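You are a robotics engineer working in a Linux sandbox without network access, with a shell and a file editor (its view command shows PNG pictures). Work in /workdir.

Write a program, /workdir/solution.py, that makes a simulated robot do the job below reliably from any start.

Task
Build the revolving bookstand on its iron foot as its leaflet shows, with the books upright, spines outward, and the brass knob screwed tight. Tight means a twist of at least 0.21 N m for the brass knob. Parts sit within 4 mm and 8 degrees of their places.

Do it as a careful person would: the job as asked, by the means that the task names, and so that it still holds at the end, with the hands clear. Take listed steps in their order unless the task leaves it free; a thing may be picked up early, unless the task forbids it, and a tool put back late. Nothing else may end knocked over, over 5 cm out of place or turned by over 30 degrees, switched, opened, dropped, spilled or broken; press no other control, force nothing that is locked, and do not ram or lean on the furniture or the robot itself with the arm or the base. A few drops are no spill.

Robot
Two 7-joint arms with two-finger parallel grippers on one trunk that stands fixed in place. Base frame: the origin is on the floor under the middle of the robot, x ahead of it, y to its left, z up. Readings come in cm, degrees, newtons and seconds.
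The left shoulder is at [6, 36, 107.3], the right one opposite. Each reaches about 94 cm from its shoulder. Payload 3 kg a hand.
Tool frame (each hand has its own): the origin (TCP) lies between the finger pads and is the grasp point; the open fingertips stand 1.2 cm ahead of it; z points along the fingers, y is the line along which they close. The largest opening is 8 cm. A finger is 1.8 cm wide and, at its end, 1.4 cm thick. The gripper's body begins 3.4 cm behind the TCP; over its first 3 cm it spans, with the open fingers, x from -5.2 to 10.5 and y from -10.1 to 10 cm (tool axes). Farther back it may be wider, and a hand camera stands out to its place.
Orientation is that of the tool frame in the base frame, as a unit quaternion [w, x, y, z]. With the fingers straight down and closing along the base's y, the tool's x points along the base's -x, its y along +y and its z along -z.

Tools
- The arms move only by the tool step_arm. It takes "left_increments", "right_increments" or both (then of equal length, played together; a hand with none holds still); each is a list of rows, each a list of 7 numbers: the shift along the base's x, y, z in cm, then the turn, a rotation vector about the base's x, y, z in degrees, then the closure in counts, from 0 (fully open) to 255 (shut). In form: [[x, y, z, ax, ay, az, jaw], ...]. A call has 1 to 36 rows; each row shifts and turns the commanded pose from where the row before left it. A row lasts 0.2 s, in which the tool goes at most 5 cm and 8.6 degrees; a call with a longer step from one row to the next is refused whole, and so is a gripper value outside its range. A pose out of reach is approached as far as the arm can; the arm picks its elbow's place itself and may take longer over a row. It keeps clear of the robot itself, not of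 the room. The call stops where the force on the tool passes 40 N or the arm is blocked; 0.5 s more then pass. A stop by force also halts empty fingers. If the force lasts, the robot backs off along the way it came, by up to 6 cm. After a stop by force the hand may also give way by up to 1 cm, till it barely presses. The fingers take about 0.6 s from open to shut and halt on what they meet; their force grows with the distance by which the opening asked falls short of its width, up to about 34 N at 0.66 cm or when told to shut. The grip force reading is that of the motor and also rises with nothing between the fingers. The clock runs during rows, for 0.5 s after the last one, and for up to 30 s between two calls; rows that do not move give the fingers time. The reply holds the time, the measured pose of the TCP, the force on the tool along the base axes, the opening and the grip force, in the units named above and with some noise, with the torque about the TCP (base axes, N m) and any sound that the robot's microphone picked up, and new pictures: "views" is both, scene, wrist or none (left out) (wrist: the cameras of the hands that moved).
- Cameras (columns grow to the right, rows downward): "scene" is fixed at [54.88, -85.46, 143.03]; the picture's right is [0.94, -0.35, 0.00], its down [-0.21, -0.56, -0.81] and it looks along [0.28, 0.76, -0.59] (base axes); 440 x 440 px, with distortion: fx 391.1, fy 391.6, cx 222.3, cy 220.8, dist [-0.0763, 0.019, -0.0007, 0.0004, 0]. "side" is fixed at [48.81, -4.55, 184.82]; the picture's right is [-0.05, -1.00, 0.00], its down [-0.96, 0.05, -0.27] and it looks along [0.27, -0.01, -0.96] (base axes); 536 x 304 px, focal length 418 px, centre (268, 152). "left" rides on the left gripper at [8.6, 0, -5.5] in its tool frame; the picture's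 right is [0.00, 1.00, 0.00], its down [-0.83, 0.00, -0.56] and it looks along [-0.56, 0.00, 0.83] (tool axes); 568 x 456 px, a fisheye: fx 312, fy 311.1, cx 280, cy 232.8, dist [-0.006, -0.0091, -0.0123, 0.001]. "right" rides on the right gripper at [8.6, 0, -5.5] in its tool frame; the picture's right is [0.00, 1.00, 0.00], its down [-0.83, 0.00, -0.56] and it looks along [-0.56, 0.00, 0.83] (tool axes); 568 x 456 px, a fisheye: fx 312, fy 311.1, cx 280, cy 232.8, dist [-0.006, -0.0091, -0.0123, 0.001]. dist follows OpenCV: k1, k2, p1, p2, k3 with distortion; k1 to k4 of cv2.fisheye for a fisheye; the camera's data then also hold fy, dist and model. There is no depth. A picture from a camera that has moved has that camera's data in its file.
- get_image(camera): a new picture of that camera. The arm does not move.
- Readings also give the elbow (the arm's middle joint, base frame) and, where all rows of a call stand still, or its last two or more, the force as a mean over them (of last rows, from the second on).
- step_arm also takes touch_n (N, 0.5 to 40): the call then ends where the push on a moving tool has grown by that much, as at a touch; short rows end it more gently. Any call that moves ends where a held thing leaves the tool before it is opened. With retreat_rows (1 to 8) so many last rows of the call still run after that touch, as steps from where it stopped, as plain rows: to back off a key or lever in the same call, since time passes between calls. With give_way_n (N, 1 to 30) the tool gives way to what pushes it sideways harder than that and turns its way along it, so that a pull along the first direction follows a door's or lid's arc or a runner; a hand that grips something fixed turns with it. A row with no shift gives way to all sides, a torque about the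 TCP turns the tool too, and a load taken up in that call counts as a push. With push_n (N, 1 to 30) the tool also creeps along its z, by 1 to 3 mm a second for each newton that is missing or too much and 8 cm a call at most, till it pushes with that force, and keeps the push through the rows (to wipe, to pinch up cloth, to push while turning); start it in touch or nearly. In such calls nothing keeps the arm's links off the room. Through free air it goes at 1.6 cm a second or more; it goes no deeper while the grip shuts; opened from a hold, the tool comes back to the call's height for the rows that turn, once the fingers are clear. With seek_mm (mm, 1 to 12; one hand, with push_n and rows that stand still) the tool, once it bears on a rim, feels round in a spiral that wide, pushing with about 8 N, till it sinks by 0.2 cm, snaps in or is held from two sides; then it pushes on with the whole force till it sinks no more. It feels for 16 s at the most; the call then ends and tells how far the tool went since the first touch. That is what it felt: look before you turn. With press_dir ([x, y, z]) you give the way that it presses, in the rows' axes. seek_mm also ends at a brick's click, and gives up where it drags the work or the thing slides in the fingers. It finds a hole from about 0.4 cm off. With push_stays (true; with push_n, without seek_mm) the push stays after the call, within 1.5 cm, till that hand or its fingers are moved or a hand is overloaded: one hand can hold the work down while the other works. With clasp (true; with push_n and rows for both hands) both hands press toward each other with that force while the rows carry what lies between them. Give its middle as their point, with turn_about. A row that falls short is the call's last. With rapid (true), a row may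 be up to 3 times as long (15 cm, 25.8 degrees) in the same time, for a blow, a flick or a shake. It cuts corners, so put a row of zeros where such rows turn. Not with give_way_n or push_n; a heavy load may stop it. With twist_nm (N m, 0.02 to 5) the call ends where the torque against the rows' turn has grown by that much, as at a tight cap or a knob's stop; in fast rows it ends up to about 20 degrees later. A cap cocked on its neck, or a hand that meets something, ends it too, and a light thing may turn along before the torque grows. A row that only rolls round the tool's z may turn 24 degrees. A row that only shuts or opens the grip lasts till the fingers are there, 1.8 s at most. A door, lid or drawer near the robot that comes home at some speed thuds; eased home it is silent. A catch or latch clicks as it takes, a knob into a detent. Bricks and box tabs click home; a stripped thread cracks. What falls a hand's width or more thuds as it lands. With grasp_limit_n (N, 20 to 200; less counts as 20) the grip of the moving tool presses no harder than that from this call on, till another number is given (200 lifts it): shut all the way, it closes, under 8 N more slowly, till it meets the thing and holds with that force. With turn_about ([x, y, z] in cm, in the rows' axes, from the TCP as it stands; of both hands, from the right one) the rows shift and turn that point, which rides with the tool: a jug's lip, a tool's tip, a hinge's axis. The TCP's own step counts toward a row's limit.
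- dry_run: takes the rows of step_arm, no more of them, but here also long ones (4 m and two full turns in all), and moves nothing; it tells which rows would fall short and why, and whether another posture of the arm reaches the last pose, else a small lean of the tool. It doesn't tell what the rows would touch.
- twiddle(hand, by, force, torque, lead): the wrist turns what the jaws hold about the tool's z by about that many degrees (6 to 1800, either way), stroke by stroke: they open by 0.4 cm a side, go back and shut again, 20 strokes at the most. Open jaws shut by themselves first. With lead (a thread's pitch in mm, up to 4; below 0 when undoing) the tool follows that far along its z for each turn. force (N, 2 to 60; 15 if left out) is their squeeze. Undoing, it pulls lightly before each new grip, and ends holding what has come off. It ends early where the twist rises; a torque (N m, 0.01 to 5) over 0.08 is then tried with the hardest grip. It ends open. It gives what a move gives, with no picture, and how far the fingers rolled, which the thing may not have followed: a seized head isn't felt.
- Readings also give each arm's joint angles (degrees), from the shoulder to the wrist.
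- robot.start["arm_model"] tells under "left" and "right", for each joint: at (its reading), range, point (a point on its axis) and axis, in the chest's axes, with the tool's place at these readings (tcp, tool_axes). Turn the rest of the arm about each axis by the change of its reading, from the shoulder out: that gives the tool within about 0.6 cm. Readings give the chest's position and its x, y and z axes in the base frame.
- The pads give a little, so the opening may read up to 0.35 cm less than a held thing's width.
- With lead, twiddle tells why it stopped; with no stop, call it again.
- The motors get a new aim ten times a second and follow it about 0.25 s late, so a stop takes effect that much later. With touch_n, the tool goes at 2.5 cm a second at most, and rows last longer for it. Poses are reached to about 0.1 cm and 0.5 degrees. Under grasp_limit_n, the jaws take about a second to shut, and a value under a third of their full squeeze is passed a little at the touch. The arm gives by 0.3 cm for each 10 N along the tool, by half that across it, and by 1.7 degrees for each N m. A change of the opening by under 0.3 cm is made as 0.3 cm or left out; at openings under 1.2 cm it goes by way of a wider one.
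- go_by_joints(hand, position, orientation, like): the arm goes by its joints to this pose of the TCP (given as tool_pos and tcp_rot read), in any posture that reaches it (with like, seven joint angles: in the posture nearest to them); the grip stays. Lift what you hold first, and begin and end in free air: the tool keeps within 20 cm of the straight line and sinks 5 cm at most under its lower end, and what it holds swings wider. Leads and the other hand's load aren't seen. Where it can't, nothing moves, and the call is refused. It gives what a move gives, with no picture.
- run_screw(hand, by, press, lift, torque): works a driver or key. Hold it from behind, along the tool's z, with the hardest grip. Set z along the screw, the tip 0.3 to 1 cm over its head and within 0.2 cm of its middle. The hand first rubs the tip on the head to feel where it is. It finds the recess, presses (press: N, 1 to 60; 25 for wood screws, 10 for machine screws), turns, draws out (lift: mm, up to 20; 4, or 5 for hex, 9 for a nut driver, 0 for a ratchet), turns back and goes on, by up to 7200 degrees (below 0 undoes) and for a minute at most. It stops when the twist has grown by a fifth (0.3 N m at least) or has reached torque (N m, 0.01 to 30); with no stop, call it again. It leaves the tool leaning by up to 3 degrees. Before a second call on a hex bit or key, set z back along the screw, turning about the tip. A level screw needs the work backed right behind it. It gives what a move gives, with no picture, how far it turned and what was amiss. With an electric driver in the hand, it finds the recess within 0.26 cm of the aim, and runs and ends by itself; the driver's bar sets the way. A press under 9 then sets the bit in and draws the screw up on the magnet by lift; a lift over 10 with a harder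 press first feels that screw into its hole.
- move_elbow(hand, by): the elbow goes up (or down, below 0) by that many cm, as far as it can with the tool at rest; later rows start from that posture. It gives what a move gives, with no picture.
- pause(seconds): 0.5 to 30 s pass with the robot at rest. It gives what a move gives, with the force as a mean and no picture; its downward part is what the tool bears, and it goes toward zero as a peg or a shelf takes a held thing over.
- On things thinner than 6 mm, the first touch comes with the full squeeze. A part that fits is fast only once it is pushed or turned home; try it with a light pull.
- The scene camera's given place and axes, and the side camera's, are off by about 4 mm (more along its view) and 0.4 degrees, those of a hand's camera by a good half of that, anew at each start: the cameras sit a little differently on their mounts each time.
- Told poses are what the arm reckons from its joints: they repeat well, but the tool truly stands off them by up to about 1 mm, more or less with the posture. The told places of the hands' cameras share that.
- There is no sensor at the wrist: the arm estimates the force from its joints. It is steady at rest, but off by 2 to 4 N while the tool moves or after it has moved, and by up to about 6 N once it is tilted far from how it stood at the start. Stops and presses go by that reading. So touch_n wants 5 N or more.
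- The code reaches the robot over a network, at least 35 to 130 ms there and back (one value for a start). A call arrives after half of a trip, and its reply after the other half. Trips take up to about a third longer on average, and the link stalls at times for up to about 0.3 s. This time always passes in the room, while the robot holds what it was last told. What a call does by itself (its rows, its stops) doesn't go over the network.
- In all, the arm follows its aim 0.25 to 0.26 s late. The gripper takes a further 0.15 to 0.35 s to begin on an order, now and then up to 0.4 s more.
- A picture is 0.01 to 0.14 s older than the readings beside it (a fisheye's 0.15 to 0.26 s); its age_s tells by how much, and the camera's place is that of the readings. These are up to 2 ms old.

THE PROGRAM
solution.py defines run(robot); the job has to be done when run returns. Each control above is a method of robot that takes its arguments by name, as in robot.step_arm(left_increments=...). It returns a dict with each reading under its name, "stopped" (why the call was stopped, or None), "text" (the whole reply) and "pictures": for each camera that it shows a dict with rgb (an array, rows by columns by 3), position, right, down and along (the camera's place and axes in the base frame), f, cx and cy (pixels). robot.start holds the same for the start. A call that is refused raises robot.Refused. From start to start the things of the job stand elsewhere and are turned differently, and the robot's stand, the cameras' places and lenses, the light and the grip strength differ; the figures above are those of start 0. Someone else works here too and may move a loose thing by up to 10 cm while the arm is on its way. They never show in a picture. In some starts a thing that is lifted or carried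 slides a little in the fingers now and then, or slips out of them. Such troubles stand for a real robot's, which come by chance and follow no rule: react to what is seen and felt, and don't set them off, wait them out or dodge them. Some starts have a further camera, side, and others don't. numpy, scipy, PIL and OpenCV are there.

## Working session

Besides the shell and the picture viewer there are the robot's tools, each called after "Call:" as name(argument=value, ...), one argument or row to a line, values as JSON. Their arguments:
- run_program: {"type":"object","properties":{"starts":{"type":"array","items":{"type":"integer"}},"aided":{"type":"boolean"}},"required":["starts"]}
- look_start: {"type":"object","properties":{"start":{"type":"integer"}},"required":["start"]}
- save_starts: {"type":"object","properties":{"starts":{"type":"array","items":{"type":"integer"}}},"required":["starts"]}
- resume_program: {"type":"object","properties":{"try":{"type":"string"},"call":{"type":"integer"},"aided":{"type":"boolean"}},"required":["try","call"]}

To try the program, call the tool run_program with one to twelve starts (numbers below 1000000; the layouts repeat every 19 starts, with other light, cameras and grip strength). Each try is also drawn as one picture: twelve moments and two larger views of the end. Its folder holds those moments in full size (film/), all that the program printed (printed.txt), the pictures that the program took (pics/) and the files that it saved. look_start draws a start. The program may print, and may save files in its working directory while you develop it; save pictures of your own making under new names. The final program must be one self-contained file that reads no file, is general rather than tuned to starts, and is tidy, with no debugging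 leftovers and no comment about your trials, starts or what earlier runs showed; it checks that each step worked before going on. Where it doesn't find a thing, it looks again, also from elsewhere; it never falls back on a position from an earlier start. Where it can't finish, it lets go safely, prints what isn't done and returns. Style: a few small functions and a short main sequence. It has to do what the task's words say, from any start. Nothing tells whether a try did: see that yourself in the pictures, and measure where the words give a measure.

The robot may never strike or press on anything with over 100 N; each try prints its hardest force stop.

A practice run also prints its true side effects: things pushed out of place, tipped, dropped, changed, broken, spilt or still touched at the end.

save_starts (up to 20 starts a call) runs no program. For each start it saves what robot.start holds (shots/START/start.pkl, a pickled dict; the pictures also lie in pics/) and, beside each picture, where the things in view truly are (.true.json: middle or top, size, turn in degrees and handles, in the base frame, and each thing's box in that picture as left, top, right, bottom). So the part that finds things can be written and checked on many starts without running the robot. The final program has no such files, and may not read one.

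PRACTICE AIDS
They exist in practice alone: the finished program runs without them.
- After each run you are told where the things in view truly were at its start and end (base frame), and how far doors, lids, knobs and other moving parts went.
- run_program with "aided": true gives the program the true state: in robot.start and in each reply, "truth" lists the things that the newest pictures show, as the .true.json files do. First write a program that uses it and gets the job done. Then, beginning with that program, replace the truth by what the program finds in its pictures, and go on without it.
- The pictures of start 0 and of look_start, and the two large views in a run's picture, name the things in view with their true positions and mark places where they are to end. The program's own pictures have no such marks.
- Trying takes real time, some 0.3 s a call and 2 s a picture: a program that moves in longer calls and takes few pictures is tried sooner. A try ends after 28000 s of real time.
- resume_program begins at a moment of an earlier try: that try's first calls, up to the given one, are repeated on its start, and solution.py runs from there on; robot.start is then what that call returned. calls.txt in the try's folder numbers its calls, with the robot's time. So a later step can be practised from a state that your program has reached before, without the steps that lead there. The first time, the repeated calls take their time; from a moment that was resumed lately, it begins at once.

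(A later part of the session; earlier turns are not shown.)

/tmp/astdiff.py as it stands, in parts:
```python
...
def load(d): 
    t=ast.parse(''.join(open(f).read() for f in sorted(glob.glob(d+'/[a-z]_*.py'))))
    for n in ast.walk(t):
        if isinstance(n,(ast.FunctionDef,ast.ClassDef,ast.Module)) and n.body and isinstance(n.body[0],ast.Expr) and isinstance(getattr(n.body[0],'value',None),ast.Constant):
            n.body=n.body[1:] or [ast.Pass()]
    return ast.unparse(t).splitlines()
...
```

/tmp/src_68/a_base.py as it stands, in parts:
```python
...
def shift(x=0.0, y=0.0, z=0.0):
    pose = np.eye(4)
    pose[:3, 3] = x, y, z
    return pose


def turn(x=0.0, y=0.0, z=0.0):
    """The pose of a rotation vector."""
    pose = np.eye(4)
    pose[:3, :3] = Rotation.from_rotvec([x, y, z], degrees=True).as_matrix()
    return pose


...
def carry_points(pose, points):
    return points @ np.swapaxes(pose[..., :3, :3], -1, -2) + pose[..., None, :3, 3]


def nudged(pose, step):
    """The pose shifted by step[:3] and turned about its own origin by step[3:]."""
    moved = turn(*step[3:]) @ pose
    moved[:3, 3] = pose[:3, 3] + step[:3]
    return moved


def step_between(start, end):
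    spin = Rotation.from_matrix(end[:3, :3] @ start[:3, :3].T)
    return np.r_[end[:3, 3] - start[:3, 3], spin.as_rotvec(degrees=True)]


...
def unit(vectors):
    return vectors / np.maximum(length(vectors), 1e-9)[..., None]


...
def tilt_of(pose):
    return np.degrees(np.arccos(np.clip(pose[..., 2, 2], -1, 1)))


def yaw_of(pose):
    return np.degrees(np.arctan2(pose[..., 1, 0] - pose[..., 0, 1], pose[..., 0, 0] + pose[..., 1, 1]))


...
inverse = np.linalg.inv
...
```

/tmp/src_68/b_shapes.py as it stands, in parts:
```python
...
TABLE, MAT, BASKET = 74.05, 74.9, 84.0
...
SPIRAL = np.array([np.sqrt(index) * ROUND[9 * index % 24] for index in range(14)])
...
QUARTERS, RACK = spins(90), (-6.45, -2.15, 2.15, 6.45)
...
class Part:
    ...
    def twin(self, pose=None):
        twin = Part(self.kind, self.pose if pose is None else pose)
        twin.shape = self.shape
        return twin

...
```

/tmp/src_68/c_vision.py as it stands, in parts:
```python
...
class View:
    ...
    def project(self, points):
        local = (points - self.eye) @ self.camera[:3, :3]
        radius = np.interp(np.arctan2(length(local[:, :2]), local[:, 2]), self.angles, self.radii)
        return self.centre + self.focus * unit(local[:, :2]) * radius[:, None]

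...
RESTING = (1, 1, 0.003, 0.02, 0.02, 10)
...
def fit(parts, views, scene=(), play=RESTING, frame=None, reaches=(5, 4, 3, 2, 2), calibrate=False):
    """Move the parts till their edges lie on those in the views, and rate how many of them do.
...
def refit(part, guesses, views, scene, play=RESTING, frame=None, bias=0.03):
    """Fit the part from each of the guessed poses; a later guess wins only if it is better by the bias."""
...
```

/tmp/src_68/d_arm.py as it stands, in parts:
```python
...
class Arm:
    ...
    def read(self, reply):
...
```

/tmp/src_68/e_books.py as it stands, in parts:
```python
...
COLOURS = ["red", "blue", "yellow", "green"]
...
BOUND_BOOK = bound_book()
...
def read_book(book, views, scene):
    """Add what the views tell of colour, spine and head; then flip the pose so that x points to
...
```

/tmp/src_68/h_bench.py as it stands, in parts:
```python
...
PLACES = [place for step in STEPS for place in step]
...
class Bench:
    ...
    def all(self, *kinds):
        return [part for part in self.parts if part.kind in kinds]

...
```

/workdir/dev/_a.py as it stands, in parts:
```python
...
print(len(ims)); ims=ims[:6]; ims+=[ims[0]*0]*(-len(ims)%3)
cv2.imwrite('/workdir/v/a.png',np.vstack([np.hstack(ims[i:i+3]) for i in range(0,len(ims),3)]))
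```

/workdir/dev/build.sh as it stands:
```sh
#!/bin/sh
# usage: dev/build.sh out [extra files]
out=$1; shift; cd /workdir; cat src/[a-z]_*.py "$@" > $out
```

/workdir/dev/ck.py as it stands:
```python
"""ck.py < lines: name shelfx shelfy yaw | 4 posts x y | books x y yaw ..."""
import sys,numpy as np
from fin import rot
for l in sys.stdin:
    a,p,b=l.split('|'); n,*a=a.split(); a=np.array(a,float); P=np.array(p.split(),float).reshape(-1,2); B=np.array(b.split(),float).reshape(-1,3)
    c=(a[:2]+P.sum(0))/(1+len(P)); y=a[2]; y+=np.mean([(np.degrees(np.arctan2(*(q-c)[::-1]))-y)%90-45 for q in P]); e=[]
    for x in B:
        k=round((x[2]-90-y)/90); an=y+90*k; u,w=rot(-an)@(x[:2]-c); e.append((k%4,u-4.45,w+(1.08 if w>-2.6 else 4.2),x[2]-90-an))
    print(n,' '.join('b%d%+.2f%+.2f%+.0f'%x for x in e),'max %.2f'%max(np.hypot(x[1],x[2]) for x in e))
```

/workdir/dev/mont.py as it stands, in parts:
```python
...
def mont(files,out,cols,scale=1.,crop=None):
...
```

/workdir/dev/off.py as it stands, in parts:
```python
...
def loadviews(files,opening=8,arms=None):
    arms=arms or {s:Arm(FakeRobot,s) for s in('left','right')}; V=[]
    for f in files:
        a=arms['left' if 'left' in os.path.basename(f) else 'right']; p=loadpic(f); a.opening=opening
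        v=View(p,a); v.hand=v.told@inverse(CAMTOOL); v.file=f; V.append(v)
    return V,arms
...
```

```bash
cd /workdir; cp -rl runs/068_* keep/; cd dev; python3 ck.py <<'E'
117 68.9 -2.0 -36 | 70.3 -11.3 59.6 -3.4 67.5 7.2 78.1 -0.6 | 66.0 1.5 -125 67.9 4.1 -127 62.9 -3.0 -36 65.5 -5.0 -36 71.8 -5.4 56 70.0 -8.1 54
118 68.5 -2.8 -36 | 69.9 -12.1 59.2 -4.3 67.1 6.4 77.7 -1.4 | 67.5 3.1 -127 65.5 0.4 -127 65.1 -5.9 -36 62.6 -4.0 -37 69.5 -9.0 54 71.5 -6.3 54
119 69.0 -2.1 -128 | 70.1 -11.4 59.7 -3.2 67.8 7.1 78.2 -1.0 | 66.2 1.5 -129 68.2 3.9 -128 62.8 -3.0 -38 65.5 -5.1 -38 71.8 -5.7 53 69.9 -8.1 53
120 68.5 0.8 143 | 69.8 -8.4 59.3 -0.4 67.2 10.0 77.8 2.1 | 69.5 -5.1 53 71.4 -2.6 54 74.5 1.7 143 72.0 3.7 143 67.5 6.8 -127 65.6 4.2 -126
121 68.0 -4.1 151 | 70.6 -13.1 59.1 -6.8 65.4 4.8 76.9 -1.5 | 65.1 -7.6 -28 62.2 -6.1 -28 69.9 -10.0 63 71.4 -7.0 62 74.0 -2.2 152 71.0 -0.7 152
E
ls ../runs/068_start118/film; ls ../runs/068_start118/pics | tail -4; grep -n twiddle ../runs/068_*/calls.txt | cut -c1-200
```

```text
117 b2-0.04-0.04+1 b2-0.03-0.14-1 b3-0.11-0.03+0 b3-0.05+0.13+0 b0-0.09+0.09+2 b0+0.06-0.03+0 max 0.15
118 b2-0.15-0.01-1 b2-0.13+0.23-1 b3+0.02+0.16+0 b3-0.04+0.14-1 b0+0.01-0.17+0 b0+0.03+0.07+0 max 0.26
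119 b3-0.05-0.07-1 b3-0.14-0.07+0 b0+0.04-0.11+0 b0+0.03+0.19+0 b1-0.01+0.01+1 b1-0.02+0.07+1 max 0.20
120 b2-0.10+0.07+0 b2-0.09+0.09+1 b3-0.14-0.04+0 b3-0.05+0.04+0 b0-0.03+0.05+0 b0-0.08+0.15+1 max 0.17
121 b1-0.02+0.19+1 b1+0.05+0.05+1 b2+0.02-0.03+2 b2-0.10+0.20+1 b3+0.13-0.14+1 b3+0.01+0.09+1 max 0.22
00_0s.png
01_41s.png
02_121s.png
03_187s.png
04_292s.png
05_411s.png
06_660s.png
07_913s.png
08_1125s.png
09_1314s.png
10_1649s.png
11_1902s.png
980_right.json
980_right.png
982_right.json
982_right.png
../runs/068_start117/calls.txt:656:656 1267.0 s twiddle
../runs/068_start117/calls.txt:657:657 1327.0 s twiddle
../runs/068_start117/calls.txt:658:658 1351.6 s twiddle
../runs/068_start118/calls.txt:886:886 1750.5 s twiddle
../runs/068_start118/calls.txt:887:887 1811.8 s twiddle
../runs/068_start118/calls.txt:888:888 1835.1 s twiddle
../runs/068_start119/calls.txt:826:826 1629.4 s twiddle
../runs/068_start119/calls.txt:827:827 1691.3 s twiddle
../runs/068_start119/calls.txt:828:828 1715.8 s twiddle
../runs/068_start120/calls.txt:719:719 1470.9 s twiddle
../runs/068_start120/calls.txt:720:720 1534.5 s twiddle
../runs/068_start120/calls.txt:721:721 1572.8 s twiddle
../runs/068_start121/calls.txt:850:850 1815.1 s twiddle
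../runs/068_start121/calls.txt:851:851 1875.8 s twiddle
../runs/068_start121/calls.txt:852:852 1900.0 s twiddle
```

View /workdir/runs/068_start118/film.png

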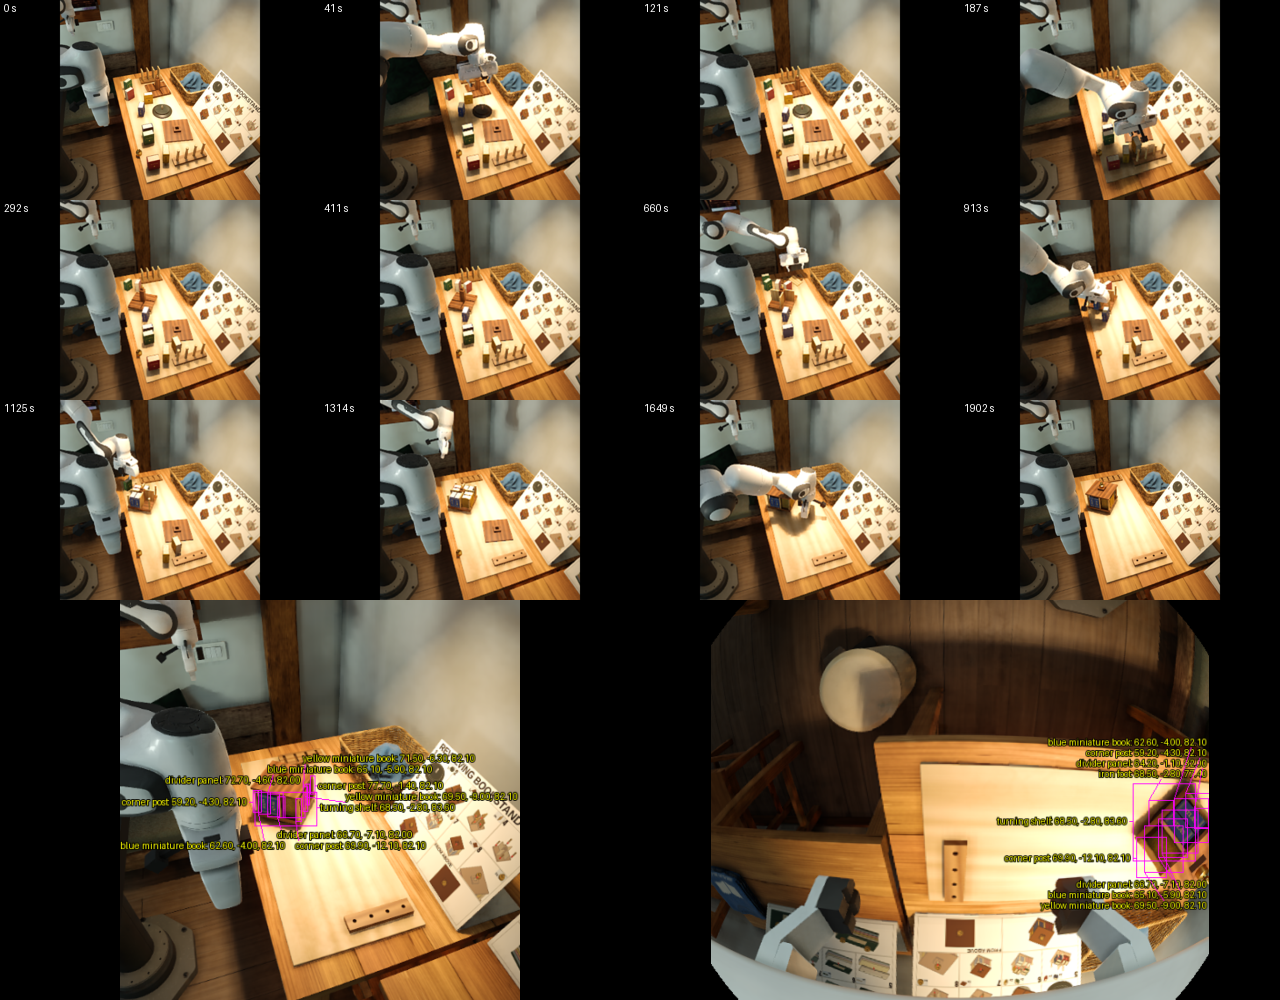

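```bash
cd /workdir; sed -n 20,60p dev/off.py; cat dev/mont.py | head -20; grep -n "def calibrate" -A28 src/f_find.py; grep -n "^def fit" -A6 src/c_vision.py; grep -n "^def refit" -A16 src/c_vision.py; grep -n "BOOK_LEEWAY =" src/*.py; grep -n "^def read_book" -A25 src/e_books.py
```

```text
def truth(n):
    T={}
    for f in glob.glob(f'/workdir/shots/{n%19}/pics/*.true.json'):
        t=json.load(open(f)); t=t['things'] if isinstance(t,dict) else t
        for x in t: T[(x['name'],tuple(x['centre']))]=x
    return list(T.values())
def overlay(view,parts,scene=(),size=400,whole=False):
    uv=[view.project(carry_points(parts[i].pose,p)) for i,v,p,t,w in visible_edges(parts,[view],scene)]
    if not uv and not whole: return None
    uv=np.vstack(uv) if uv else np.zeros((0,2))
    if whole: k=size/568; A=np.array([[k,0,0],[0,k,0]]); dim=(size,int(456*k))
    else:
        c=(uv.min(0)+uv.max(0))/2; h=max(25,(uv.max(0)-uv.min(0)).max()/2+10); k=size/2/h; A=np.array([[k,0,size/2-k*c[0]],[0,k,size/2-k*c[1]]]); dim=(size,size)
    im=cv2.warpAffine((255*(view.rgb[:,:,::-1]/255.)**.75).astype(np.uint8),A,dim,flags=cv2.INTER_CUBIC)
    for u in uv@A[:,:2].T+A[:,2]: cv2.circle(im,(int(u[0]*16),int(u[1]*16)),14,(0,255,0),-1,cv2.LINE_AA,4)
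    return im
import sys,cv2,numpy as np
def mont(files,out,cols,scale=1.,crop=None):
    ims=[]
    for f in files:
        im=cv2.imread(f) if isinstance(f,str) else f
        if crop: im=im[crop[1]:crop[3],crop[0]:crop[2]]
        im=cv2.resize(im,None,fx=scale,fy=scale,interpolation=cv2.INTER_CUBIC)
        if isinstance(f,str): cv2.putText(im,f.split('/')[-1][:-4],(4,16),0,.55,(0,255,255),1)
        ims.append(im)
    H=max(i.shape[0] for i in ims); W=max(i.shape[1] for i in ims)
    ims=[np.pad(i,((0,H-i.shape[0]),(0,W-i.shape[1]),(0,0))) for i in ims]
    while len(ims)%cols: ims.append(np.zeros_like(ims[0]))
    cv2.imwrite(out,np.vstack([np.hstack(ims[i:i+cols]) for i in range(0,len(ims),cols)]))
if __name__=='__main__':
    mont(sys.argv[4:],sys.argv[1],int(sys.argv[2]),float(sys.argv[3]))
153:def calibrate(views):
154-    """Fit the cameras' mounts on the large parts that stand on the mat, and return those."""
155-    search = Search(views, flat=True)
156-    for kinds in (("shelf", "top", "foot"), ("book",)):
157-        search.seek(standing, kinds, POSSIBLE)
158-        for view in views:
159-            view.explain([])
160-        for _ in range(2):
161-            fit(search.found, views, reaches=(6, 5, 4, 3, 2, 2), calibrate=True)
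162-    return search.found
144:def fit(parts, views, scene=(), play=RESTING, frame=None, reaches=(5, 4, 3, 2, 2), calibrate=False):
145-    """Move the parts till their edges lie on those in the views, and rate how many of them do.
146-
147-    With calibrate the cameras' mounts are fitted too."""
148-    arms = list({view.arm.side: view.arm for view in views}.values()) if calibrate else []
149-    starts = [part.pose for part in parts] + [np.eye(4)] * len(arms)
150-    stiffness = linalg.block_diag(*[stiffness_of(play, part.pose, frame) for part in parts],
183:def refit(part, guesses, views, scene, play=RESTING, frame=None, bias=0.03):
184-    """Fit the part from each of the guessed poses; a later guess wins only if it is better by the bias."""
185-    trials = [part.twin(pose) for pose in guesses]
186-    for trial in trials:
187-        fit([trial], views, [other for other in scene if other is not part], play, frame)
188-    best = max(trials, key=lambda trial: trial.support + bias * (trial is trials[0]))
189-    part.pose, part.support, part.seen = best.pose, best.support, best.seen
190-
191-
192-def visible_edges(parts, views, scene):
193-    """For each part and view, the edges to be seen, in the part's own frame."""
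194-    seen = []
195-    for (index, part), view in itertools.product(enumerate(parts), views):
196-        points, tangents, weights = part.shape.outline(part.pose, view.eye)
197-        shown = view.shows(points, dict.fromkeys([*parts, *scene]))
198-        shown[shown] = view.unexplained(view.project(points[shown]))
199-        if shown.any():
src/f_find.py:11:BOOK_LEEWAY = (0.3, 6)
65:def read_book(book, views, scene):
66-    """Add what the views tell of colour, spine and head; then flip the pose so that x points to
67-    the spine and z to the head."""
68-    poses = book.pose @ book.shape.flips
69-    backs = np.array([tint_misfits(views, scene, pose, SPINE, 0) for pose in poses[:2]])
70-    covers = sum(tint_misfits(views, scene, pose, COVER, 1) for pose in poses[:2])
71-    titles = np.array([title_misfit(views, scene, pose) for pose in poses])
72-    book.misfits += np.tile(covers[:4] + backs[:, :4] + backs[::-1, 4:], (2, 1)) + titles[:, None]
73-    best = np.argmin(book.misfits.min(1) - 0.008 * poses[:, 2, 2])
74-    book.pose, book.misfits, book.shape = poses[best], book.misfits[np.arange(4) ^ best], BOUND_BOOK
75-
76-
77-def name_colours(books):
78-    """There are two books of each colour."""
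79-    for index, slot in zip(*optimize.linear_sum_assignment(np.repeat([book.misfits[0] for book in books], 2, 1))):
80-        books[index].colour = COLOURS[slot // 2]
```

```bash
cd /workdir/dev; cat > endck.py <<'E'
"""endck.py < lines: RUNDIR x y yaw_of_blue_bay ; measures the finished stand in the last survey's pictures -> v/a.png"""
from off import *
rows=[]
for l in sys.stdin:
    d,x,y,yaw=l.split(); site=shift(float(x),float(y),MAT+2)@turn(z=float(yaw))
    files=sorted(glob.glob(f'/workdir/keep/{d}/pics/*.png'),key=lambda f:int(os.path.basename(f).split('_')[0]))
    files=[f for f in files if 'left' in os.path.basename(f)][-6:]+[f for f in files if 'right' in os.path.basename(f)][-6:]
    V,arms=loadviews(files)
    parts=[Part('shelf',site)]
    for p in PLACES[1:]:
        q=Part(p.kind,site@p.pose); q.colour=p.colour
        if p.kind=='book': q.shape=BOUND_BOOK
        parts.append(q)
    top=parts[-2]
    for k in range(3):
        big=[q.twin() for q in parts if q.kind in('shelf','top')]
        fit(big,V,[q for q in parts if q.kind not in('shelf','top')],reaches=(7,6,5,4,3,2,2),calibrate=True)
    m=nudged(parts[0].pose,step_between(parts[0].pose,big[0].pose)*(1,1,0,0,0,1))@inverse(parts[0].pose)
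    for q in parts: q.pose=m@q.pose
    out=[]
    for q,p in zip(parts[1:],PLACES[1:]):
        if q.kind in('book','top','knob'):
            t=q.twin(); fit([t],V,[o for o in parts if o is not q],play=RESTING if q.kind=='book' else (1,1,1,5,5,10))
            r=inverse(q.pose)@t.pose
            if q.kind=='book':
                b=Part('book',t.pose); read_book(b,V,[o for o in parts if o is not q]+[b]); f=inverse(t.pose)@b.pose
                out.append('%s%+.2f%+.2f%+.0f(%.1f%s)'%(q.colour[0],r[0,3],r[1,3],yaw_of(r),t.support,'' if f[0,0]>0 and f[2,2]>0 and COLOURS[b.misfits[0].argmin()]==q.colour else ' ??'))
            else: out.append('%s%+.2f%+.2f%+.2f t%.0f(%.1f)'%(q.kind,*r[:3,3],tilt_of(r),t.support))
    print(d,' '.join(out))
    for bay in QUARTERS:
        n=(parts[0].pose@bay)[:3,0]; c=carry_points(parts[0].pose@bay,np.array([[7,0,6.]]))[0]
        ok=[v for v in V if ((np.abs(v.project(c[None])[0]-(284,228))<(250,200)).all())]
        v=max(ok,key=lambda v:unit(v.eye-c)@n)
        uv=v.project(carry_points(parts[0].pose,np.array([[a,b,z] for a in(-7.5,7.5) for b in(-7.5,7.5) for z in(0,11)]+[[0,0,15]],float)))
        c=(uv.min(0)+uv.max(0))/2; k=300/((uv.max(0)-uv.min(0)).max()+6)
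        im=cv2.warpAffine((255*(v.rgb[:,:,::-1]/255.)**.6).astype(np.uint8),np.array([[k,0,150-k*c[0]],[0,k,150-k*c[1]]]),(300,300),flags=cv2.INTER_CUBIC)
        cv2.putText(im,d[-3:],(4,16),0,.55,(0,255,255),1); rows.append(im)
n=len(rows)//4
mont([rows[4*j+i] for i in range(4) for j in range(n)],'/workdir/v/a.png',n)
E
OMP_NUM_THREADS=1 python3 endck.py <<'E'
068_start117 68.9 -2.0 -126
068_start118 68.5 -2.8 -126
068_start119 69.0 -2.1 -128
068_start120 68.5 0.8 53
068_start121 68.0 -4.1 -28.5
E
```

```text
068_start117 b-0.05-0.03+1(0.5 ??) b+0.05+0.04+0(0.6 ??) r-0.04-0.01+3(0.7 ??) r-0.11+0.02-2(0.6 ??) g-0.04-0.21+4(0.5 ??) g-0.00-0.06-0(0.5 ??) y-0.07+0.11+0(0.4 ??) y-0.09-0.00+1(0.3 ??) top-0.01+0.02-0.01 t0(0.7) knob-0.01+0.02+0.02 t1(0.6)
068_start118 b+0.03-0.01+1(0.5 ??) b+0.02-0.13+1(0.6 ??) r+0.08+0.18+1(0.7 ??) r+0.00+0.22-2(0.6 ??) g+0.03+0.35-4(0.5 ??) g-0.06-0.00+0(0.5 ??) y-0.06+0.01+3(0.5 ??) y-0.03-0.02-0(0.5 ??) top-0.02-0.03+0.01 t0(0.7) knob-0.04-0.04+0.04 t0(0.7)
068_start119 b+0.01-0.20+4(0.5 ??) b+0.05+0.07+0(0.6 ??) r+0.06+0.15+1(0.7 ??) r+0.01-0.03-1(0.6 ??) g-0.05-0.08+1(0.5 ??) g-0.10+0.01-0(0.6 ??) y+0.01+0.16+1(0.6 ??) y+0.05-0.06+2(0.6 ??) top-0.01+0.02-0.00 t0(0.8) knob-0.00+0.03+0.02 t0(0.7)
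068_start120 b-0.03+0.02+2(0.6 ??) b-0.04+0.05+0(0.7 ??) r-0.06+0.02-1(0.5 ??) r-0.06-0.06-0(0.5 ??) g-0.02-0.08+4(0.5 ??) g-0.06+0.06+1(0.6 ??) y-0.02+0.09-2(0.6 ??) y-0.01+0.12-2(0.6 ??) top-0.04-0.04-0.01 t0(0.7) knob-0.01+0.01+0.02 t1(0.6)
068_start121 b+0.01+0.00+1(0.6 ??) b+0.11-0.06+0(0.6 ??) r+0.04+0.33-2(0.6 ??) r+0.00+0.00+2(0.6 ??) g+0.06-0.03+5(0.6 ??) g+0.04+0.04-1(0.6 ??) y+0.03+0.38-4(0.6 ??) y-0.03+0.03+1(0.5 ??) top+0.02+0.00-0.00 t0(0.7) knob-0.01-0.02+0.04 t1(0.7)
```

View /workdir/v/a.png

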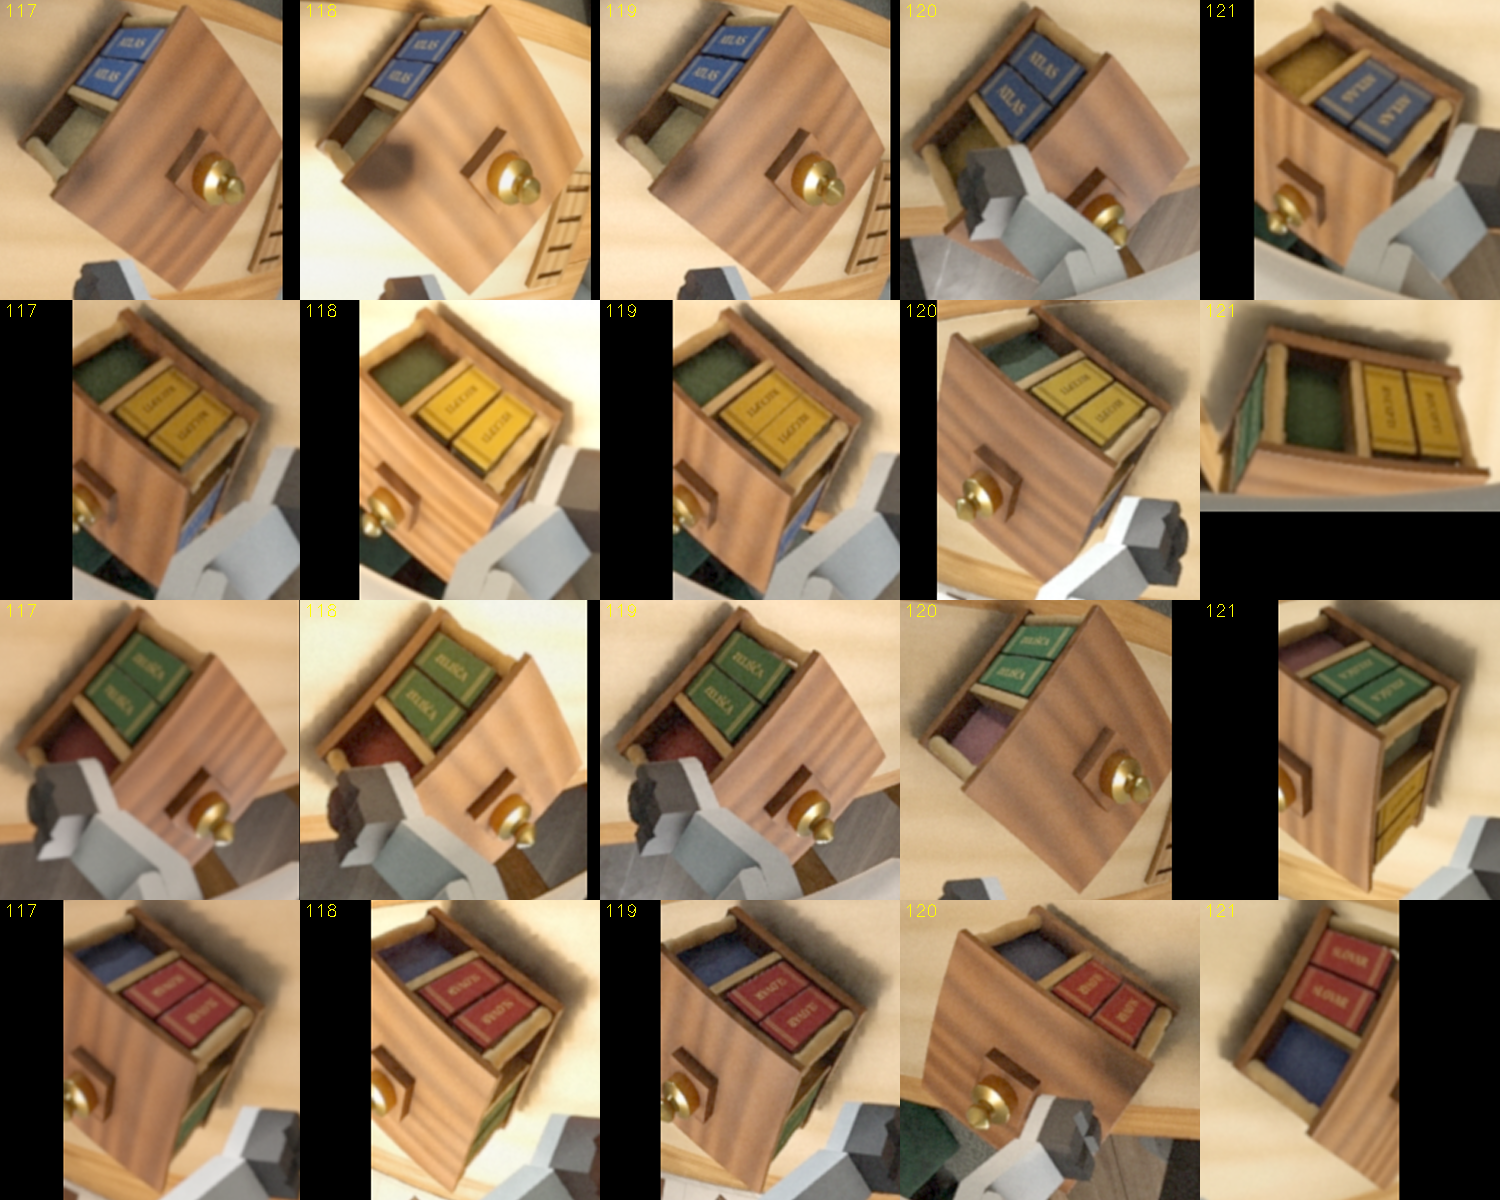

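```bash
cd /workdir/dev; grep -n "^COLOURS" ../src/*.py; python3 - <<'E'
s=open('endck.py').read()
s=s.replace("turn(z=float(yaw))","turn(z=float(yaw)-90*COLOURS.index('blue'))")
s=s.replace("""    print(d,' '.join(out))
""","""    print(d,'END',' '.join(o for o in out if o[:3] in('top','kno') or '??' in o))
    allf=sorted(glob.glob(f'/workdir/keep/{d}/pics/*_[lr]*.png'),key=lambda f:int(os.path.basename(f).split('_')[0]))
    pos=np.array([json.load(open(f[:-3]+'json'))['position'] for f in allf]); ref=pos[-12:]
    for i in [i for i in range(len(allf)-12,-1,-1) if np.abs(pos[i:i+12]-ref).max()<1][1:]:
        W,_=loadviews(allf[i:i+12],arms=arms); body=[q.twin() for q in parts[:-2]]
        t=top.twin(); fit([t],W,body)
        if t.support>.4: continue
        sh=body[0].twin(); refit(sh,[sh.pose@turn(z=a) for a in(0,-3,3,-6,6,-10,10)],W,body[1:]); m=nudged(body[0].pose,step_between(body[0].pose,sh.pose)*(1,1,0,0,0,1))@inverse(body[0].pose); out=[]
        for q in body: q.pose=m@q.pose
        for q,p in zip(body,PLACES):
            if q.kind=='book':
                t=q.twin(); refit(t,[shift(*.12*o)@q.pose for o in SPIRAL[:7]],W,[o for o in body if o is not q]); r=inverse(q.pose)@t.pose
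                out.append('%s%+.2f%+.2f%+.0f(%.1f)'%(p.colour[0],r[0,3],r[1,3],yaw_of(r),t.support))
        print('    before top, shelf %.1f:'%sh.support,*out); break
""")
open('endck.py','w').write(s)
E
OMP_NUM_THREADS=1 python3 endck.py <<'E'
068_start117 68.9 -2.0 -126
068_start118 68.5 -2.8 -126
068_start119 69.0 -2.1 -128
068_start120 68.5 0.8 53
068_start121 68.0 -4.1 -28.5
E
```

```text
../src/e_books.py:10:COLOURS = ["red", "blue", "yellow", "green"]
068_start117 END top-0.02-0.01-0.01 t0(0.7) knob-0.02-0.01+0.02 t1(0.6)
    before top, shelf 0.5: b-0.03+0.08+1(0.7) b-0.01+0.04-1(0.6) r-0.07-0.04+2(0.6) r+0.05+0.02+0(0.6) g-0.14+0.08+1(0.6) g-0.09+0.01-0(0.5) y-0.09-0.02+1(0.6) y+0.04+0.04+1(0.6)
068_start118 END top+0.03-0.02+0.01 t0(0.7) knob+0.04-0.04+0.04 t0(0.7)
    before top, shelf 0.6: b+0.02+0.10+2(0.6) b-0.05+0.13-1(0.6) r-0.09+0.13-1(0.6) r-0.06-0.03+1(0.6) g-0.10+0.07+0(0.6) g-0.00+0.00+0(0.6) y+0.00+0.10-0(0.6) y+0.05-0.05+1(0.6)
068_start119 END top-0.02-0.01-0.00 t0(0.8) knob-0.03-0.00+0.02 t0(0.7)
    before top, shelf 0.6: b+0.01+0.14+0(0.7) b-0.02-0.03-0(0.7) r-0.05-0.06-0(0.6) r-0.07-0.02+1(0.6) g-0.06+0.02+2(0.7) g+0.02-0.02+0(0.7) y-0.04-0.02+2(0.7) y+0.01+0.03+1(0.6)
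068_start120 END top+0.04-0.04-0.01 t0(0.7) knob-0.01-0.01+0.02 t1(0.6)
    before top, shelf 0.5: b-0.04+0.05+1(0.6) b-0.07-0.03+0(0.7) r-0.04+0.20+1(0.6) r-0.06+0.10+1(0.6) g-0.05+0.07-1(0.6) g-0.03+0.05-1(0.7) y-0.03+0.00+2(0.6) y+0.01+0.03+1(0.6)
068_start121 END top-0.00+0.02-0.00 t0(0.7) knob+0.02-0.01+0.04 t1(0.7)
    before top, shelf 0.6: b-0.08+0.10+1(0.6) b-0.10+0.00+1(0.6) r-0.08+0.04+1(0.6) r+0.01-0.01-1(0.6) g-0.01+0.03+2(0.6) g-0.05+0.01+1(0.7) y-0.05-0.00+0(0.7) y+0.06-0.05-0(0.6)
```

Call:
run_program(
  starts=[122,123,124,125,126],
)

```text
start 122: the program ran to its end; ended at 1871 s after 888 calls; force stops 0; side effects: none; picture: runs/069_start122/film.png
truly, at the start (base frame, cm): iron foot middle [82.9, -2.7, 77.4], turned 99.0 degrees; turning shelf middle [80.4, 15.3, 81.6], turned -87.0 degrees; divider panel middle [72.7, 29.7, 79.8], turned -89.0 degrees; divider panel middle [77.0, 29.8, 79.8], turned -89.0 degrees; divider panel middle [81.3, 29.9, 79.8], turned -89.0 degrees; divider panel middle [85.6, 29.9, 79.8], turned -89.0 degrees; corner post middle [73.9, -41.8, 80.1], turned -89.0 degrees; corner post middle [78.2, -41.7, 80.1], turned -89.0 degrees; corner post middle [82.5, -41.6, 80.1], turned -89.0 degrees; corner post middle [86.8, -41.6, 80.1], turned -89.0 degrees; red miniature book middle [68.1, 13.9, 78.7], turned -145.0 degrees; red miniature book middle [70.7, -33.2, 78.7], turned -117.0 degrees; blue miniature book middle [64.4, -23.0, 78.7], turned -14.0 degrees; blue miniature book middle [65.7, 29.1, 78.7], turned -69.0 degrees; yellow miniature book middle [60.0, -0.6, 78.7], turned 60.0 degrees; yellow miniature book middle [65.6, -40.9, 78.7], turned 52.0 degrees
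truly, at the end (base frame, cm): iron foot middle [69.1, -2.2, 77.4], turned -97.0 degrees; turning shelf middle [69.1, -2.3, 83.6], turned 144.0 degrees; divider panel middle [70.8, 2.0, 82.0], turned 54.0 degrees; divider panel middle [73.3, -4.0, 82.0], turned -36.0 degrees; divider panel middle [64.8, -0.5, 82.0], turned 144.0 degrees; divider panel middle [67.3, -6.5, 82.0], turned -126.0 degrees; corner post middle [70.5, -11.5, 82.1], turned -95.0 degrees; corner post middle [59.8, -3.7, 82.1], turned -170.0 degrees; corner post middle [67.7, 6.9, 82.1], turned -80.0 degrees; corner post middle [78.3, -0.9, 82.1], turned -5.0 degrees; red miniature book middle [68.1, 3.7, 82.1], turned -126.0 degrees; red miniature book middle [66.0, 1.2, 82.1], turned -126.0 degrees; blue miniature book middle [65.7, -5.3, 82.1], turned -36.0 degrees; blue miniature book middle [63.2, -3.3, 82.1], turned -37.0 degrees; yellow miniature book middle [70.1, -8.4, 82.1], turned 54.0 degrees; yellow miniature book middle [72.0, -5.7, 82.1], turned 54.0 degrees
the shelf isn't where it was expected
the blue book slipped out of the fingers
the green book slipped out of the fingers
the green book slipped out of the fingers
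the green book slipped out of the fingers
Done.

start 123: the program ran to its end; ended at 1621 s after 785 calls; force stops 0; side effects: none; picture: runs/069_start123/film.png
truly, at the start (base frame, cm): iron foot middle [77.8, -2.3, 77.4], turned -102.0 degrees; turning shelf middle [81.0, 15.0, 81.6], turned -88.0 degrees; divider panel middle [73.5, 29.5, 79.8], turned -90.0 degrees; divider panel middle [77.8, 29.5, 79.8], turned -90.0 degrees; divider panel middle [82.1, 29.5, 79.8], turned -90.0 degrees; divider panel middle [86.4, 29.5, 79.8], turned -90.0 degrees; corner post middle [73.5, -42.0, 80.1], turned -90.0 degrees; corner post middle [77.8, -42.0, 80.1], turned -90.0 degrees; corner post middle [82.1, -42.0, 80.1], turned -90.0 degrees; corner post middle [86.4, -42.0, 80.1], turned -90.0 degrees; red miniature book middle [58.0, -3.5, 78.7], turned 61.0 degrees; red miniature book middle [65.8, -35.2, 78.7], turned 99.0 degrees; blue miniature book middle [72.8, -28.7, 78.7], turned -77.0 degrees; blue miniature book middle [64.2, 27.8, 78.7], turned 114.0 degrees; yellow miniature book middle [66.8, 10.0, 78.7], turned -141.0 degrees; yellow miniature book middle [74.0, -19.5, 78.7], turned 157.0 degrees
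truly, at the end (base frame, cm): iron foot middle [68.6, 2.0, 77.4], turned 67.0 degrees; turning shelf middle [68.6, 1.9, 83.6], turned 47.0 degrees; divider panel middle [64.6, 4.2, 82.0], turned 137.0 degrees; divider panel middle [72.5, -0.3, 82.0], turned -43.0 degrees; divider panel middle [66.3, -2.1, 82.0], turned -133.0 degrees; divider panel middle [70.8, 5.9, 82.0], turned 47.0 degrees; corner post middle [68.9, -7.4, 82.1], turned -117.0 degrees; corner post middle [59.2, 1.6, 82.1], turned -32.0 degrees; corner post middle [68.3, 11.2, 82.1], turned -113.0 degrees; corner post middle [77.9, 2.2, 82.1], turned -165.0 degrees; red miniature book middle [62.4, 1.4, 82.1], turned -43.0 degrees; red miniature book middle [64.8, -0.6, 82.1], turned -44.0 degrees; blue miniature book middle [71.1, -1.8, 82.1], turned 47.0 degrees; blue miniature book middle [68.9, -4.3, 82.1], turned 48.0 degrees; yellow miniature book middle [74.5, 2.3, 82.1], turned 138.0 degrees; yellow miniature book middle [72.2, 4.4, 82.1], turned 139.0 degrees
the divider slipped out of the fingers
Done.

start 124: the program ran to its end; ended at 1517 s after 730 calls; force stops 0; side effects: none; picture: runs/069_start124/film.png
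truly, at the start (base frame, cm): iron foot middle [84.2, -4.1, 77.4], turned 78.0 degrees; turning shelf middle [80.1, 22.7, 81.6], turned 92.0 degrees; divider panel middle [71.8, 35.1, 79.8], turned -89.0 degrees; divider panel middle [76.1, 35.2, 79.8], turned -89.0 degrees; divider panel middle [80.4, 35.2, 79.8], turned -89.0 degrees; divider panel middle [84.7, 35.3, 79.8], turned -89.0 degrees; corner post middle [73.1, -36.4, 80.1], turned -89.0 degrees; corner post middle [77.4, -36.3, 80.1], turned -89.0 degrees; corner post middle [81.7, -36.3, 80.1], turned -89.0 degrees; corner post middle [86.0, -36.2, 80.1], turned -89.0 degrees; red miniature book middle [57.9, 23.8, 78.7], turned -151.0 degrees; red miniature book middle [62.9, -27.1, 78.7], turned -89.0 degrees; blue miniature book middle [64.4, -15.0, 78.7], turned 73.0 degrees; blue miniature book middle [69.8, 11.0, 78.7], turned -92.0 degrees; yellow miniature book middle [63.6, -2.1, 78.7], turned 130.0 degrees; yellow miniature book middle [62.4, -37.5, 78.7], turned 75.0 degrees
truly, at the end (base frame, cm): iron foot middle [68.9, -2.0, 77.4], turned 166.0 degrees; turning shelf middle [68.9, -1.9, 83.6], turned 54.0 degrees; divider panel middle [70.7, 2.3, 82.0], turned -126.0 degrees; divider panel middle [73.1, -3.6, 82.0], turned -36.0 degrees; divider panel middle [64.7, -0.1, 82.0], turned 144.0 degrees; divider panel middle [67.2, -6.1, 82.0], turned -126.0 degrees; corner post middle [78.2, -0.5, 82.1], turned -140.0 degrees; corner post middle [70.3, -11.1, 82.1], turned -33.0 degrees; corner post middle [59.7, -3.3, 82.1], turned -125.0 degrees; corner post middle [67.5, 7.3, 82.1], turned 116.0 degrees; red miniature book middle [72.2, 1.1, 82.1], turned 145.0 degrees; red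 miniature book middle [75.0, -0.7, 82.1], turned 144.0 degrees; blue miniature book middle [66.0, 1.6, 82.1], turned -126.0 degrees; blue miniature book middle [67.9, 4.3, 82.1], turned -126.0 degrees; yellow miniature book middle [62.9, -2.9, 82.1], turned -37.0 degrees; yellow miniature book middle [65.4, -4.9, 82.1], turned -36.0 degrees
Done.

start 125: the program ran to its end; ended at 1587 s after 757 calls; force stops 0; side effects: none; picture: runs/069_start125/film.png
truly, at the start (base frame, cm): iron foot middle [84.0, -2.8, 77.4], turned -119.0 degrees; turning shelf middle [81.4, 19.3, 81.6], turned -89.0 degrees; divider panel middle [74.0, 33.9, 79.8], turned -91.0 degrees; divider panel middle [78.3, 33.9, 79.8], turned -91.0 degrees; divider panel middle [82.6, 33.8, 79.8], turned -91.0 degrees; divider panel middle [86.9, 33.8, 79.8], turned -91.0 degrees; corner post middle [73.3, -37.6, 80.1], turned -91.0 degrees; corner post middle [77.6, -37.6, 80.1], turned -91.0 degrees; corner post middle [81.9, -37.7, 80.1], turned -91.0 degrees; corner post middle [86.2, -37.7, 80.1], turned -91.0 degrees; red miniature book middle [59.4, 14.7, 78.7], turned -59.0 degrees; red miniature book middle [63.4, -28.0, 78.7], turned -91.0 degrees; blue miniature book middle [63.5, -16.0, 78.7], turned -91.0 degrees; blue miniature book middle [62.4, 25.7, 78.7], turned 5.0 degrees; yellow miniature book middle [70.8, -2.7, 78.7], turned 178.0 degrees; yellow miniature book middle [66.1, -36.0, 78.7], turned -4.0 degrees
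truly, at the end (base frame, cm): iron foot middle [69.1, -2.2, 77.4], turned -60.0 degrees; turning shelf middle [69.1, -2.1, 83.6], turned -33.0 degrees; divider panel middle [64.8, -0.6, 82.0], turned 147.0 degrees; divider panel middle [73.4, -3.6, 82.0], turned -33.0 degrees; divider panel middle [67.6, -6.4, 82.0], turned -123.0 degrees; divider panel middle [70.6, 2.2, 82.0], turned 57.0 degrees; corner post middle [71.0, -11.2, 82.1], turned 118.0 degrees; corner post middle [60.0, -4.0, 82.1], turned 27.0 degrees; corner post middle [67.2, 7.1, 82.1], turned -138.0 degrees; corner post middle [78.2, -0.2, 82.1], turned -48.0 degrees; red miniature book middle [72.3, 1.0, 82.1], turned 147.0 degrees; red miniature book middle [75.1, -0.6, 82.1], turned 147.0 degrees; blue miniature book middle [67.7, 3.9, 82.1], turned -123.0 degrees; blue miniature book middle [65.9, 1.1, 82.1], turned -124.0 degrees; yellow miniature book middle [63.2, -3.5, 82.1], turned -33.0 degrees; yellow miniature book middle [65.9, -5.3, 82.1], turned -32.0 degrees
the red book doesn't seem to sit in its place
Done.

start 126: the program ran to its end; ended at 2787 s after 1035 calls; force stops 0; side effects: none; picture: runs/069_start126/film.png
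truly, at the start (base frame, cm): iron foot middle [83.0, 0.1, 77.4], turned 0.0 degrees; turning shelf middle [80.0, 18.9, 81.6], turned -88.0 degrees; divider panel middle [72.6, 33.4, 79.8], turned -90.0 degrees; divider panel middle [76.9, 33.4, 79.8], turned -90.0 degrees; divider panel middle [81.2, 33.4, 79.8], turned -90.0 degrees; divider panel middle [85.5, 33.3, 79.8], turned -90.0 degrees; corner post middle [72.0, -38.1, 80.1], turned -90.0 degrees; corner post middle [76.3, -38.1, 80.1], turned -90.0 degrees; corner post middle [80.6, -38.1, 80.1], turned -90.0 degrees; corner post middle [84.9, -38.2, 80.1], turned -90.0 degrees; red miniature book middle [60.6, 3.3, 78.7], turned 131.0 degrees; red miniature book middle [68.0, -19.8, 78.7], turned 0.0 degrees; blue miniature book middle [62.2, -16.5, 78.7], turned -90.0 degrees; blue miniature book middle [63.2, 33.5, 78.7], turned 10.0 degrees; yellow miniature book middle [67.9, 8.9, 78.7], turned -43.0 degrees; yellow miniature book middle [65.6, -30.8, 78.7], turned -176.0 degrees
truly, at the end (base frame, cm): iron foot middle [68.5, 1.1, 77.4], turned -109.0 degrees; turning shelf middle [68.6, 1.1, 83.6], turned 132.0 degrees; divider panel middle [71.1, 4.8, 82.0], turned 42.0 degrees; divider panel middle [64.8, 3.7, 82.0], turned -48.0 degrees; divider panel middle [72.3, -1.5, 82.0], turned -48.0 degrees; divider panel middle [65.9, -2.7, 82.0], turned 42.0 degrees; corner post middle [82.8, 5.1, 75.6], turned -52.0 degrees; corner post middle [68.0, -8.2, 82.1], turned 180.0 degrees; corner post middle [77.9, 0.5, 82.1], turned -72.0 degrees; corner post middle [62.5, 13.8, 75.6], turned 86.0 degrees; red miniature book middle [59.1, -7.2, 77.6], turned -45.0 degrees; red miniature book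 middle [68.0, -19.8, 78.7], turned 0.0 degrees; blue miniature book middle [68.2, -5.2, 82.1], turned 45.0 degrees; blue miniature book middle [70.4, -3.1, 82.1], turned 45.0 degrees; yellow miniature book middle [66.5, 25.3, 78.7], turned 121.0 degrees; yellow miniature book middle [63.6, 32.5, 78.7], turned 149.0 degrees
the red book isn't where it was expected
no way to take the post to its place
no way to take the post to its place
no way to take the post to its place
no way to take the post to its place
no way to take the post to its place
no way to take the post to its place
no way to take the post to its place
no way to take the post to its place
Not in place: post, post, red book, red book, green book, green book, yellow book, yellow book, top, knob
```

```bash
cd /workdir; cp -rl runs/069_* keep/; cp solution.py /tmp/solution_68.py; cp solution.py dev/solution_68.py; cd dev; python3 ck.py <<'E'
122 69.1 -2.3 144 | 70.5 -11.5 59.8 -3.7 67.7 6.9 78.3 -0.9 | 68.1 3.7 -126 66.0 1.2 -126 65.7 -5.3 -36 63.2 -3.3 -37 70.1 -8.4 54 72.0 -5.7 54
123 68.6 1.9 47 | 68.9 -7.4 59.2 1.6 68.3 11.2 77.9 2.2 | 62.4 1.4 -43 64.8 -0.6 -44 71.1 -1.8 47 68.9 -4.3 48 74.5 2.3 138 72.2 4.4 139
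124 68.9 -1.9 54 | 78.2 -0.5 70.3 -11.1 59.7 -3.3 67.5 7.3 | 72.2 1.1 145 75.0 -0.7 144 66.0 1.6 -126 67.9 4.3 -126 62.9 -2.9 -37 65.4 -4.9 -36
125 69.1 -2.1 -33 | 71.0 -11.2 60.0 -4.0 67.2 7.1 78.2 -0.2 | 72.3 1.0 147 75.1 -0.6 147 67.7 3.9 -123 65.9 1.1 -124 63.2 -3.5 -33 65.9 -5.3 -32
E
OMP_NUM_THREADS=1 python3 endck.py <<'E'
069_start122 69.1 -2.3 -126
069_start123 68.6 1.9 -43
069_start124 68.9 -1.9 144
069_start125 69.1 -2.1 147
E
```

```text
122 b0-0.10-0.05+0 b0+0.11+0.09+0 b1-0.03+0.14+0 b1-0.16+0.06-1 b2-0.01-0.11+0 b2-0.08+0.07+0 max 0.17
123 b2+0.14+0.03+0 b2-0.04+0.03-1 b3-0.08+0.10+0 b3+0.02-0.10+1 b0-0.11+0.16+1 b0-0.15+0.15+2 max 0.21
124 b0-0.09+0.22+1 b0+0.12+0.02+0 b1-0.02-0.01+0 b1+0.05-0.19+0 b2-0.07-0.05-1 b2+0.05+0.02+0 max 0.24
125 b1-0.12+0.09+0 b1+0.08-0.01+0 b2-0.00-0.03+0 b2-0.03+0.17-1 b3-0.03+0.04+0 b3-0.00+0.17+1 max 0.18
069_start122 END top-0.02+0.02-0.01 t0(0.7) knob-0.01+0.00+0.02 t1(0.7)
    before top, shelf 0.6: b-0.06+0.10+2(0.6) b-0.10+0.10-0(0.6) r+0.05-0.01+1(0.6) r-0.03-0.04+0(0.6) g-0.06+0.12+2(0.6) g-0.09+0.04+1(0.6) y-0.06+0.00+2(0.7) y+0.05-0.01+1(0.7)
069_start123 END top-0.02+0.02-0.00 t0(0.7) knob-0.03-0.02+0.02 t1(0.7)
    before top, shelf 0.6: b-0.09+0.02+1(0.6) b+0.04-0.09+0(0.7) r-0.04+0.05-0(0.6) r+0.09+0.02-2(0.6) g-0.05+0.08+1(0.6) g-0.19+0.04-0(0.6) y-0.15+0.08+2(0.7) y-0.13+0.06-0(0.6)
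069_start124 END top+0.04-0.08-0.00 t0(0.7) knob-0.01-0.06+0.03 t0(0.6)
    before top, shelf 0.6: b-0.02-0.03+0(0.6) b+0.06-0.13+0(0.6) r-0.11+0.06+2(0.7) r+0.13-0.02+0(0.6) g+0.01+0.01+1(0.6) g-0.11-0.07+1(0.6) y+0.08+0.04-0(0.6) y-0.02+0.00-1(0.6)
069_start125 END top-0.05+0.03-0.00 t0(0.7) knob-0.04-0.03+0.04 t1(0.6)
    before top, shelf 0.5: b-0.05+0.11-0(0.5) b-0.06-0.04+1(0.6) r-0.11+0.07+2(0.6) r+0.07+0.03-0(0.6) g-0.03+0.07+1(0.6) g+0.03-0.02+2(0.6) y-0.03+0.10+1(0.6) y-0.05+0.11-1(0.6)
```

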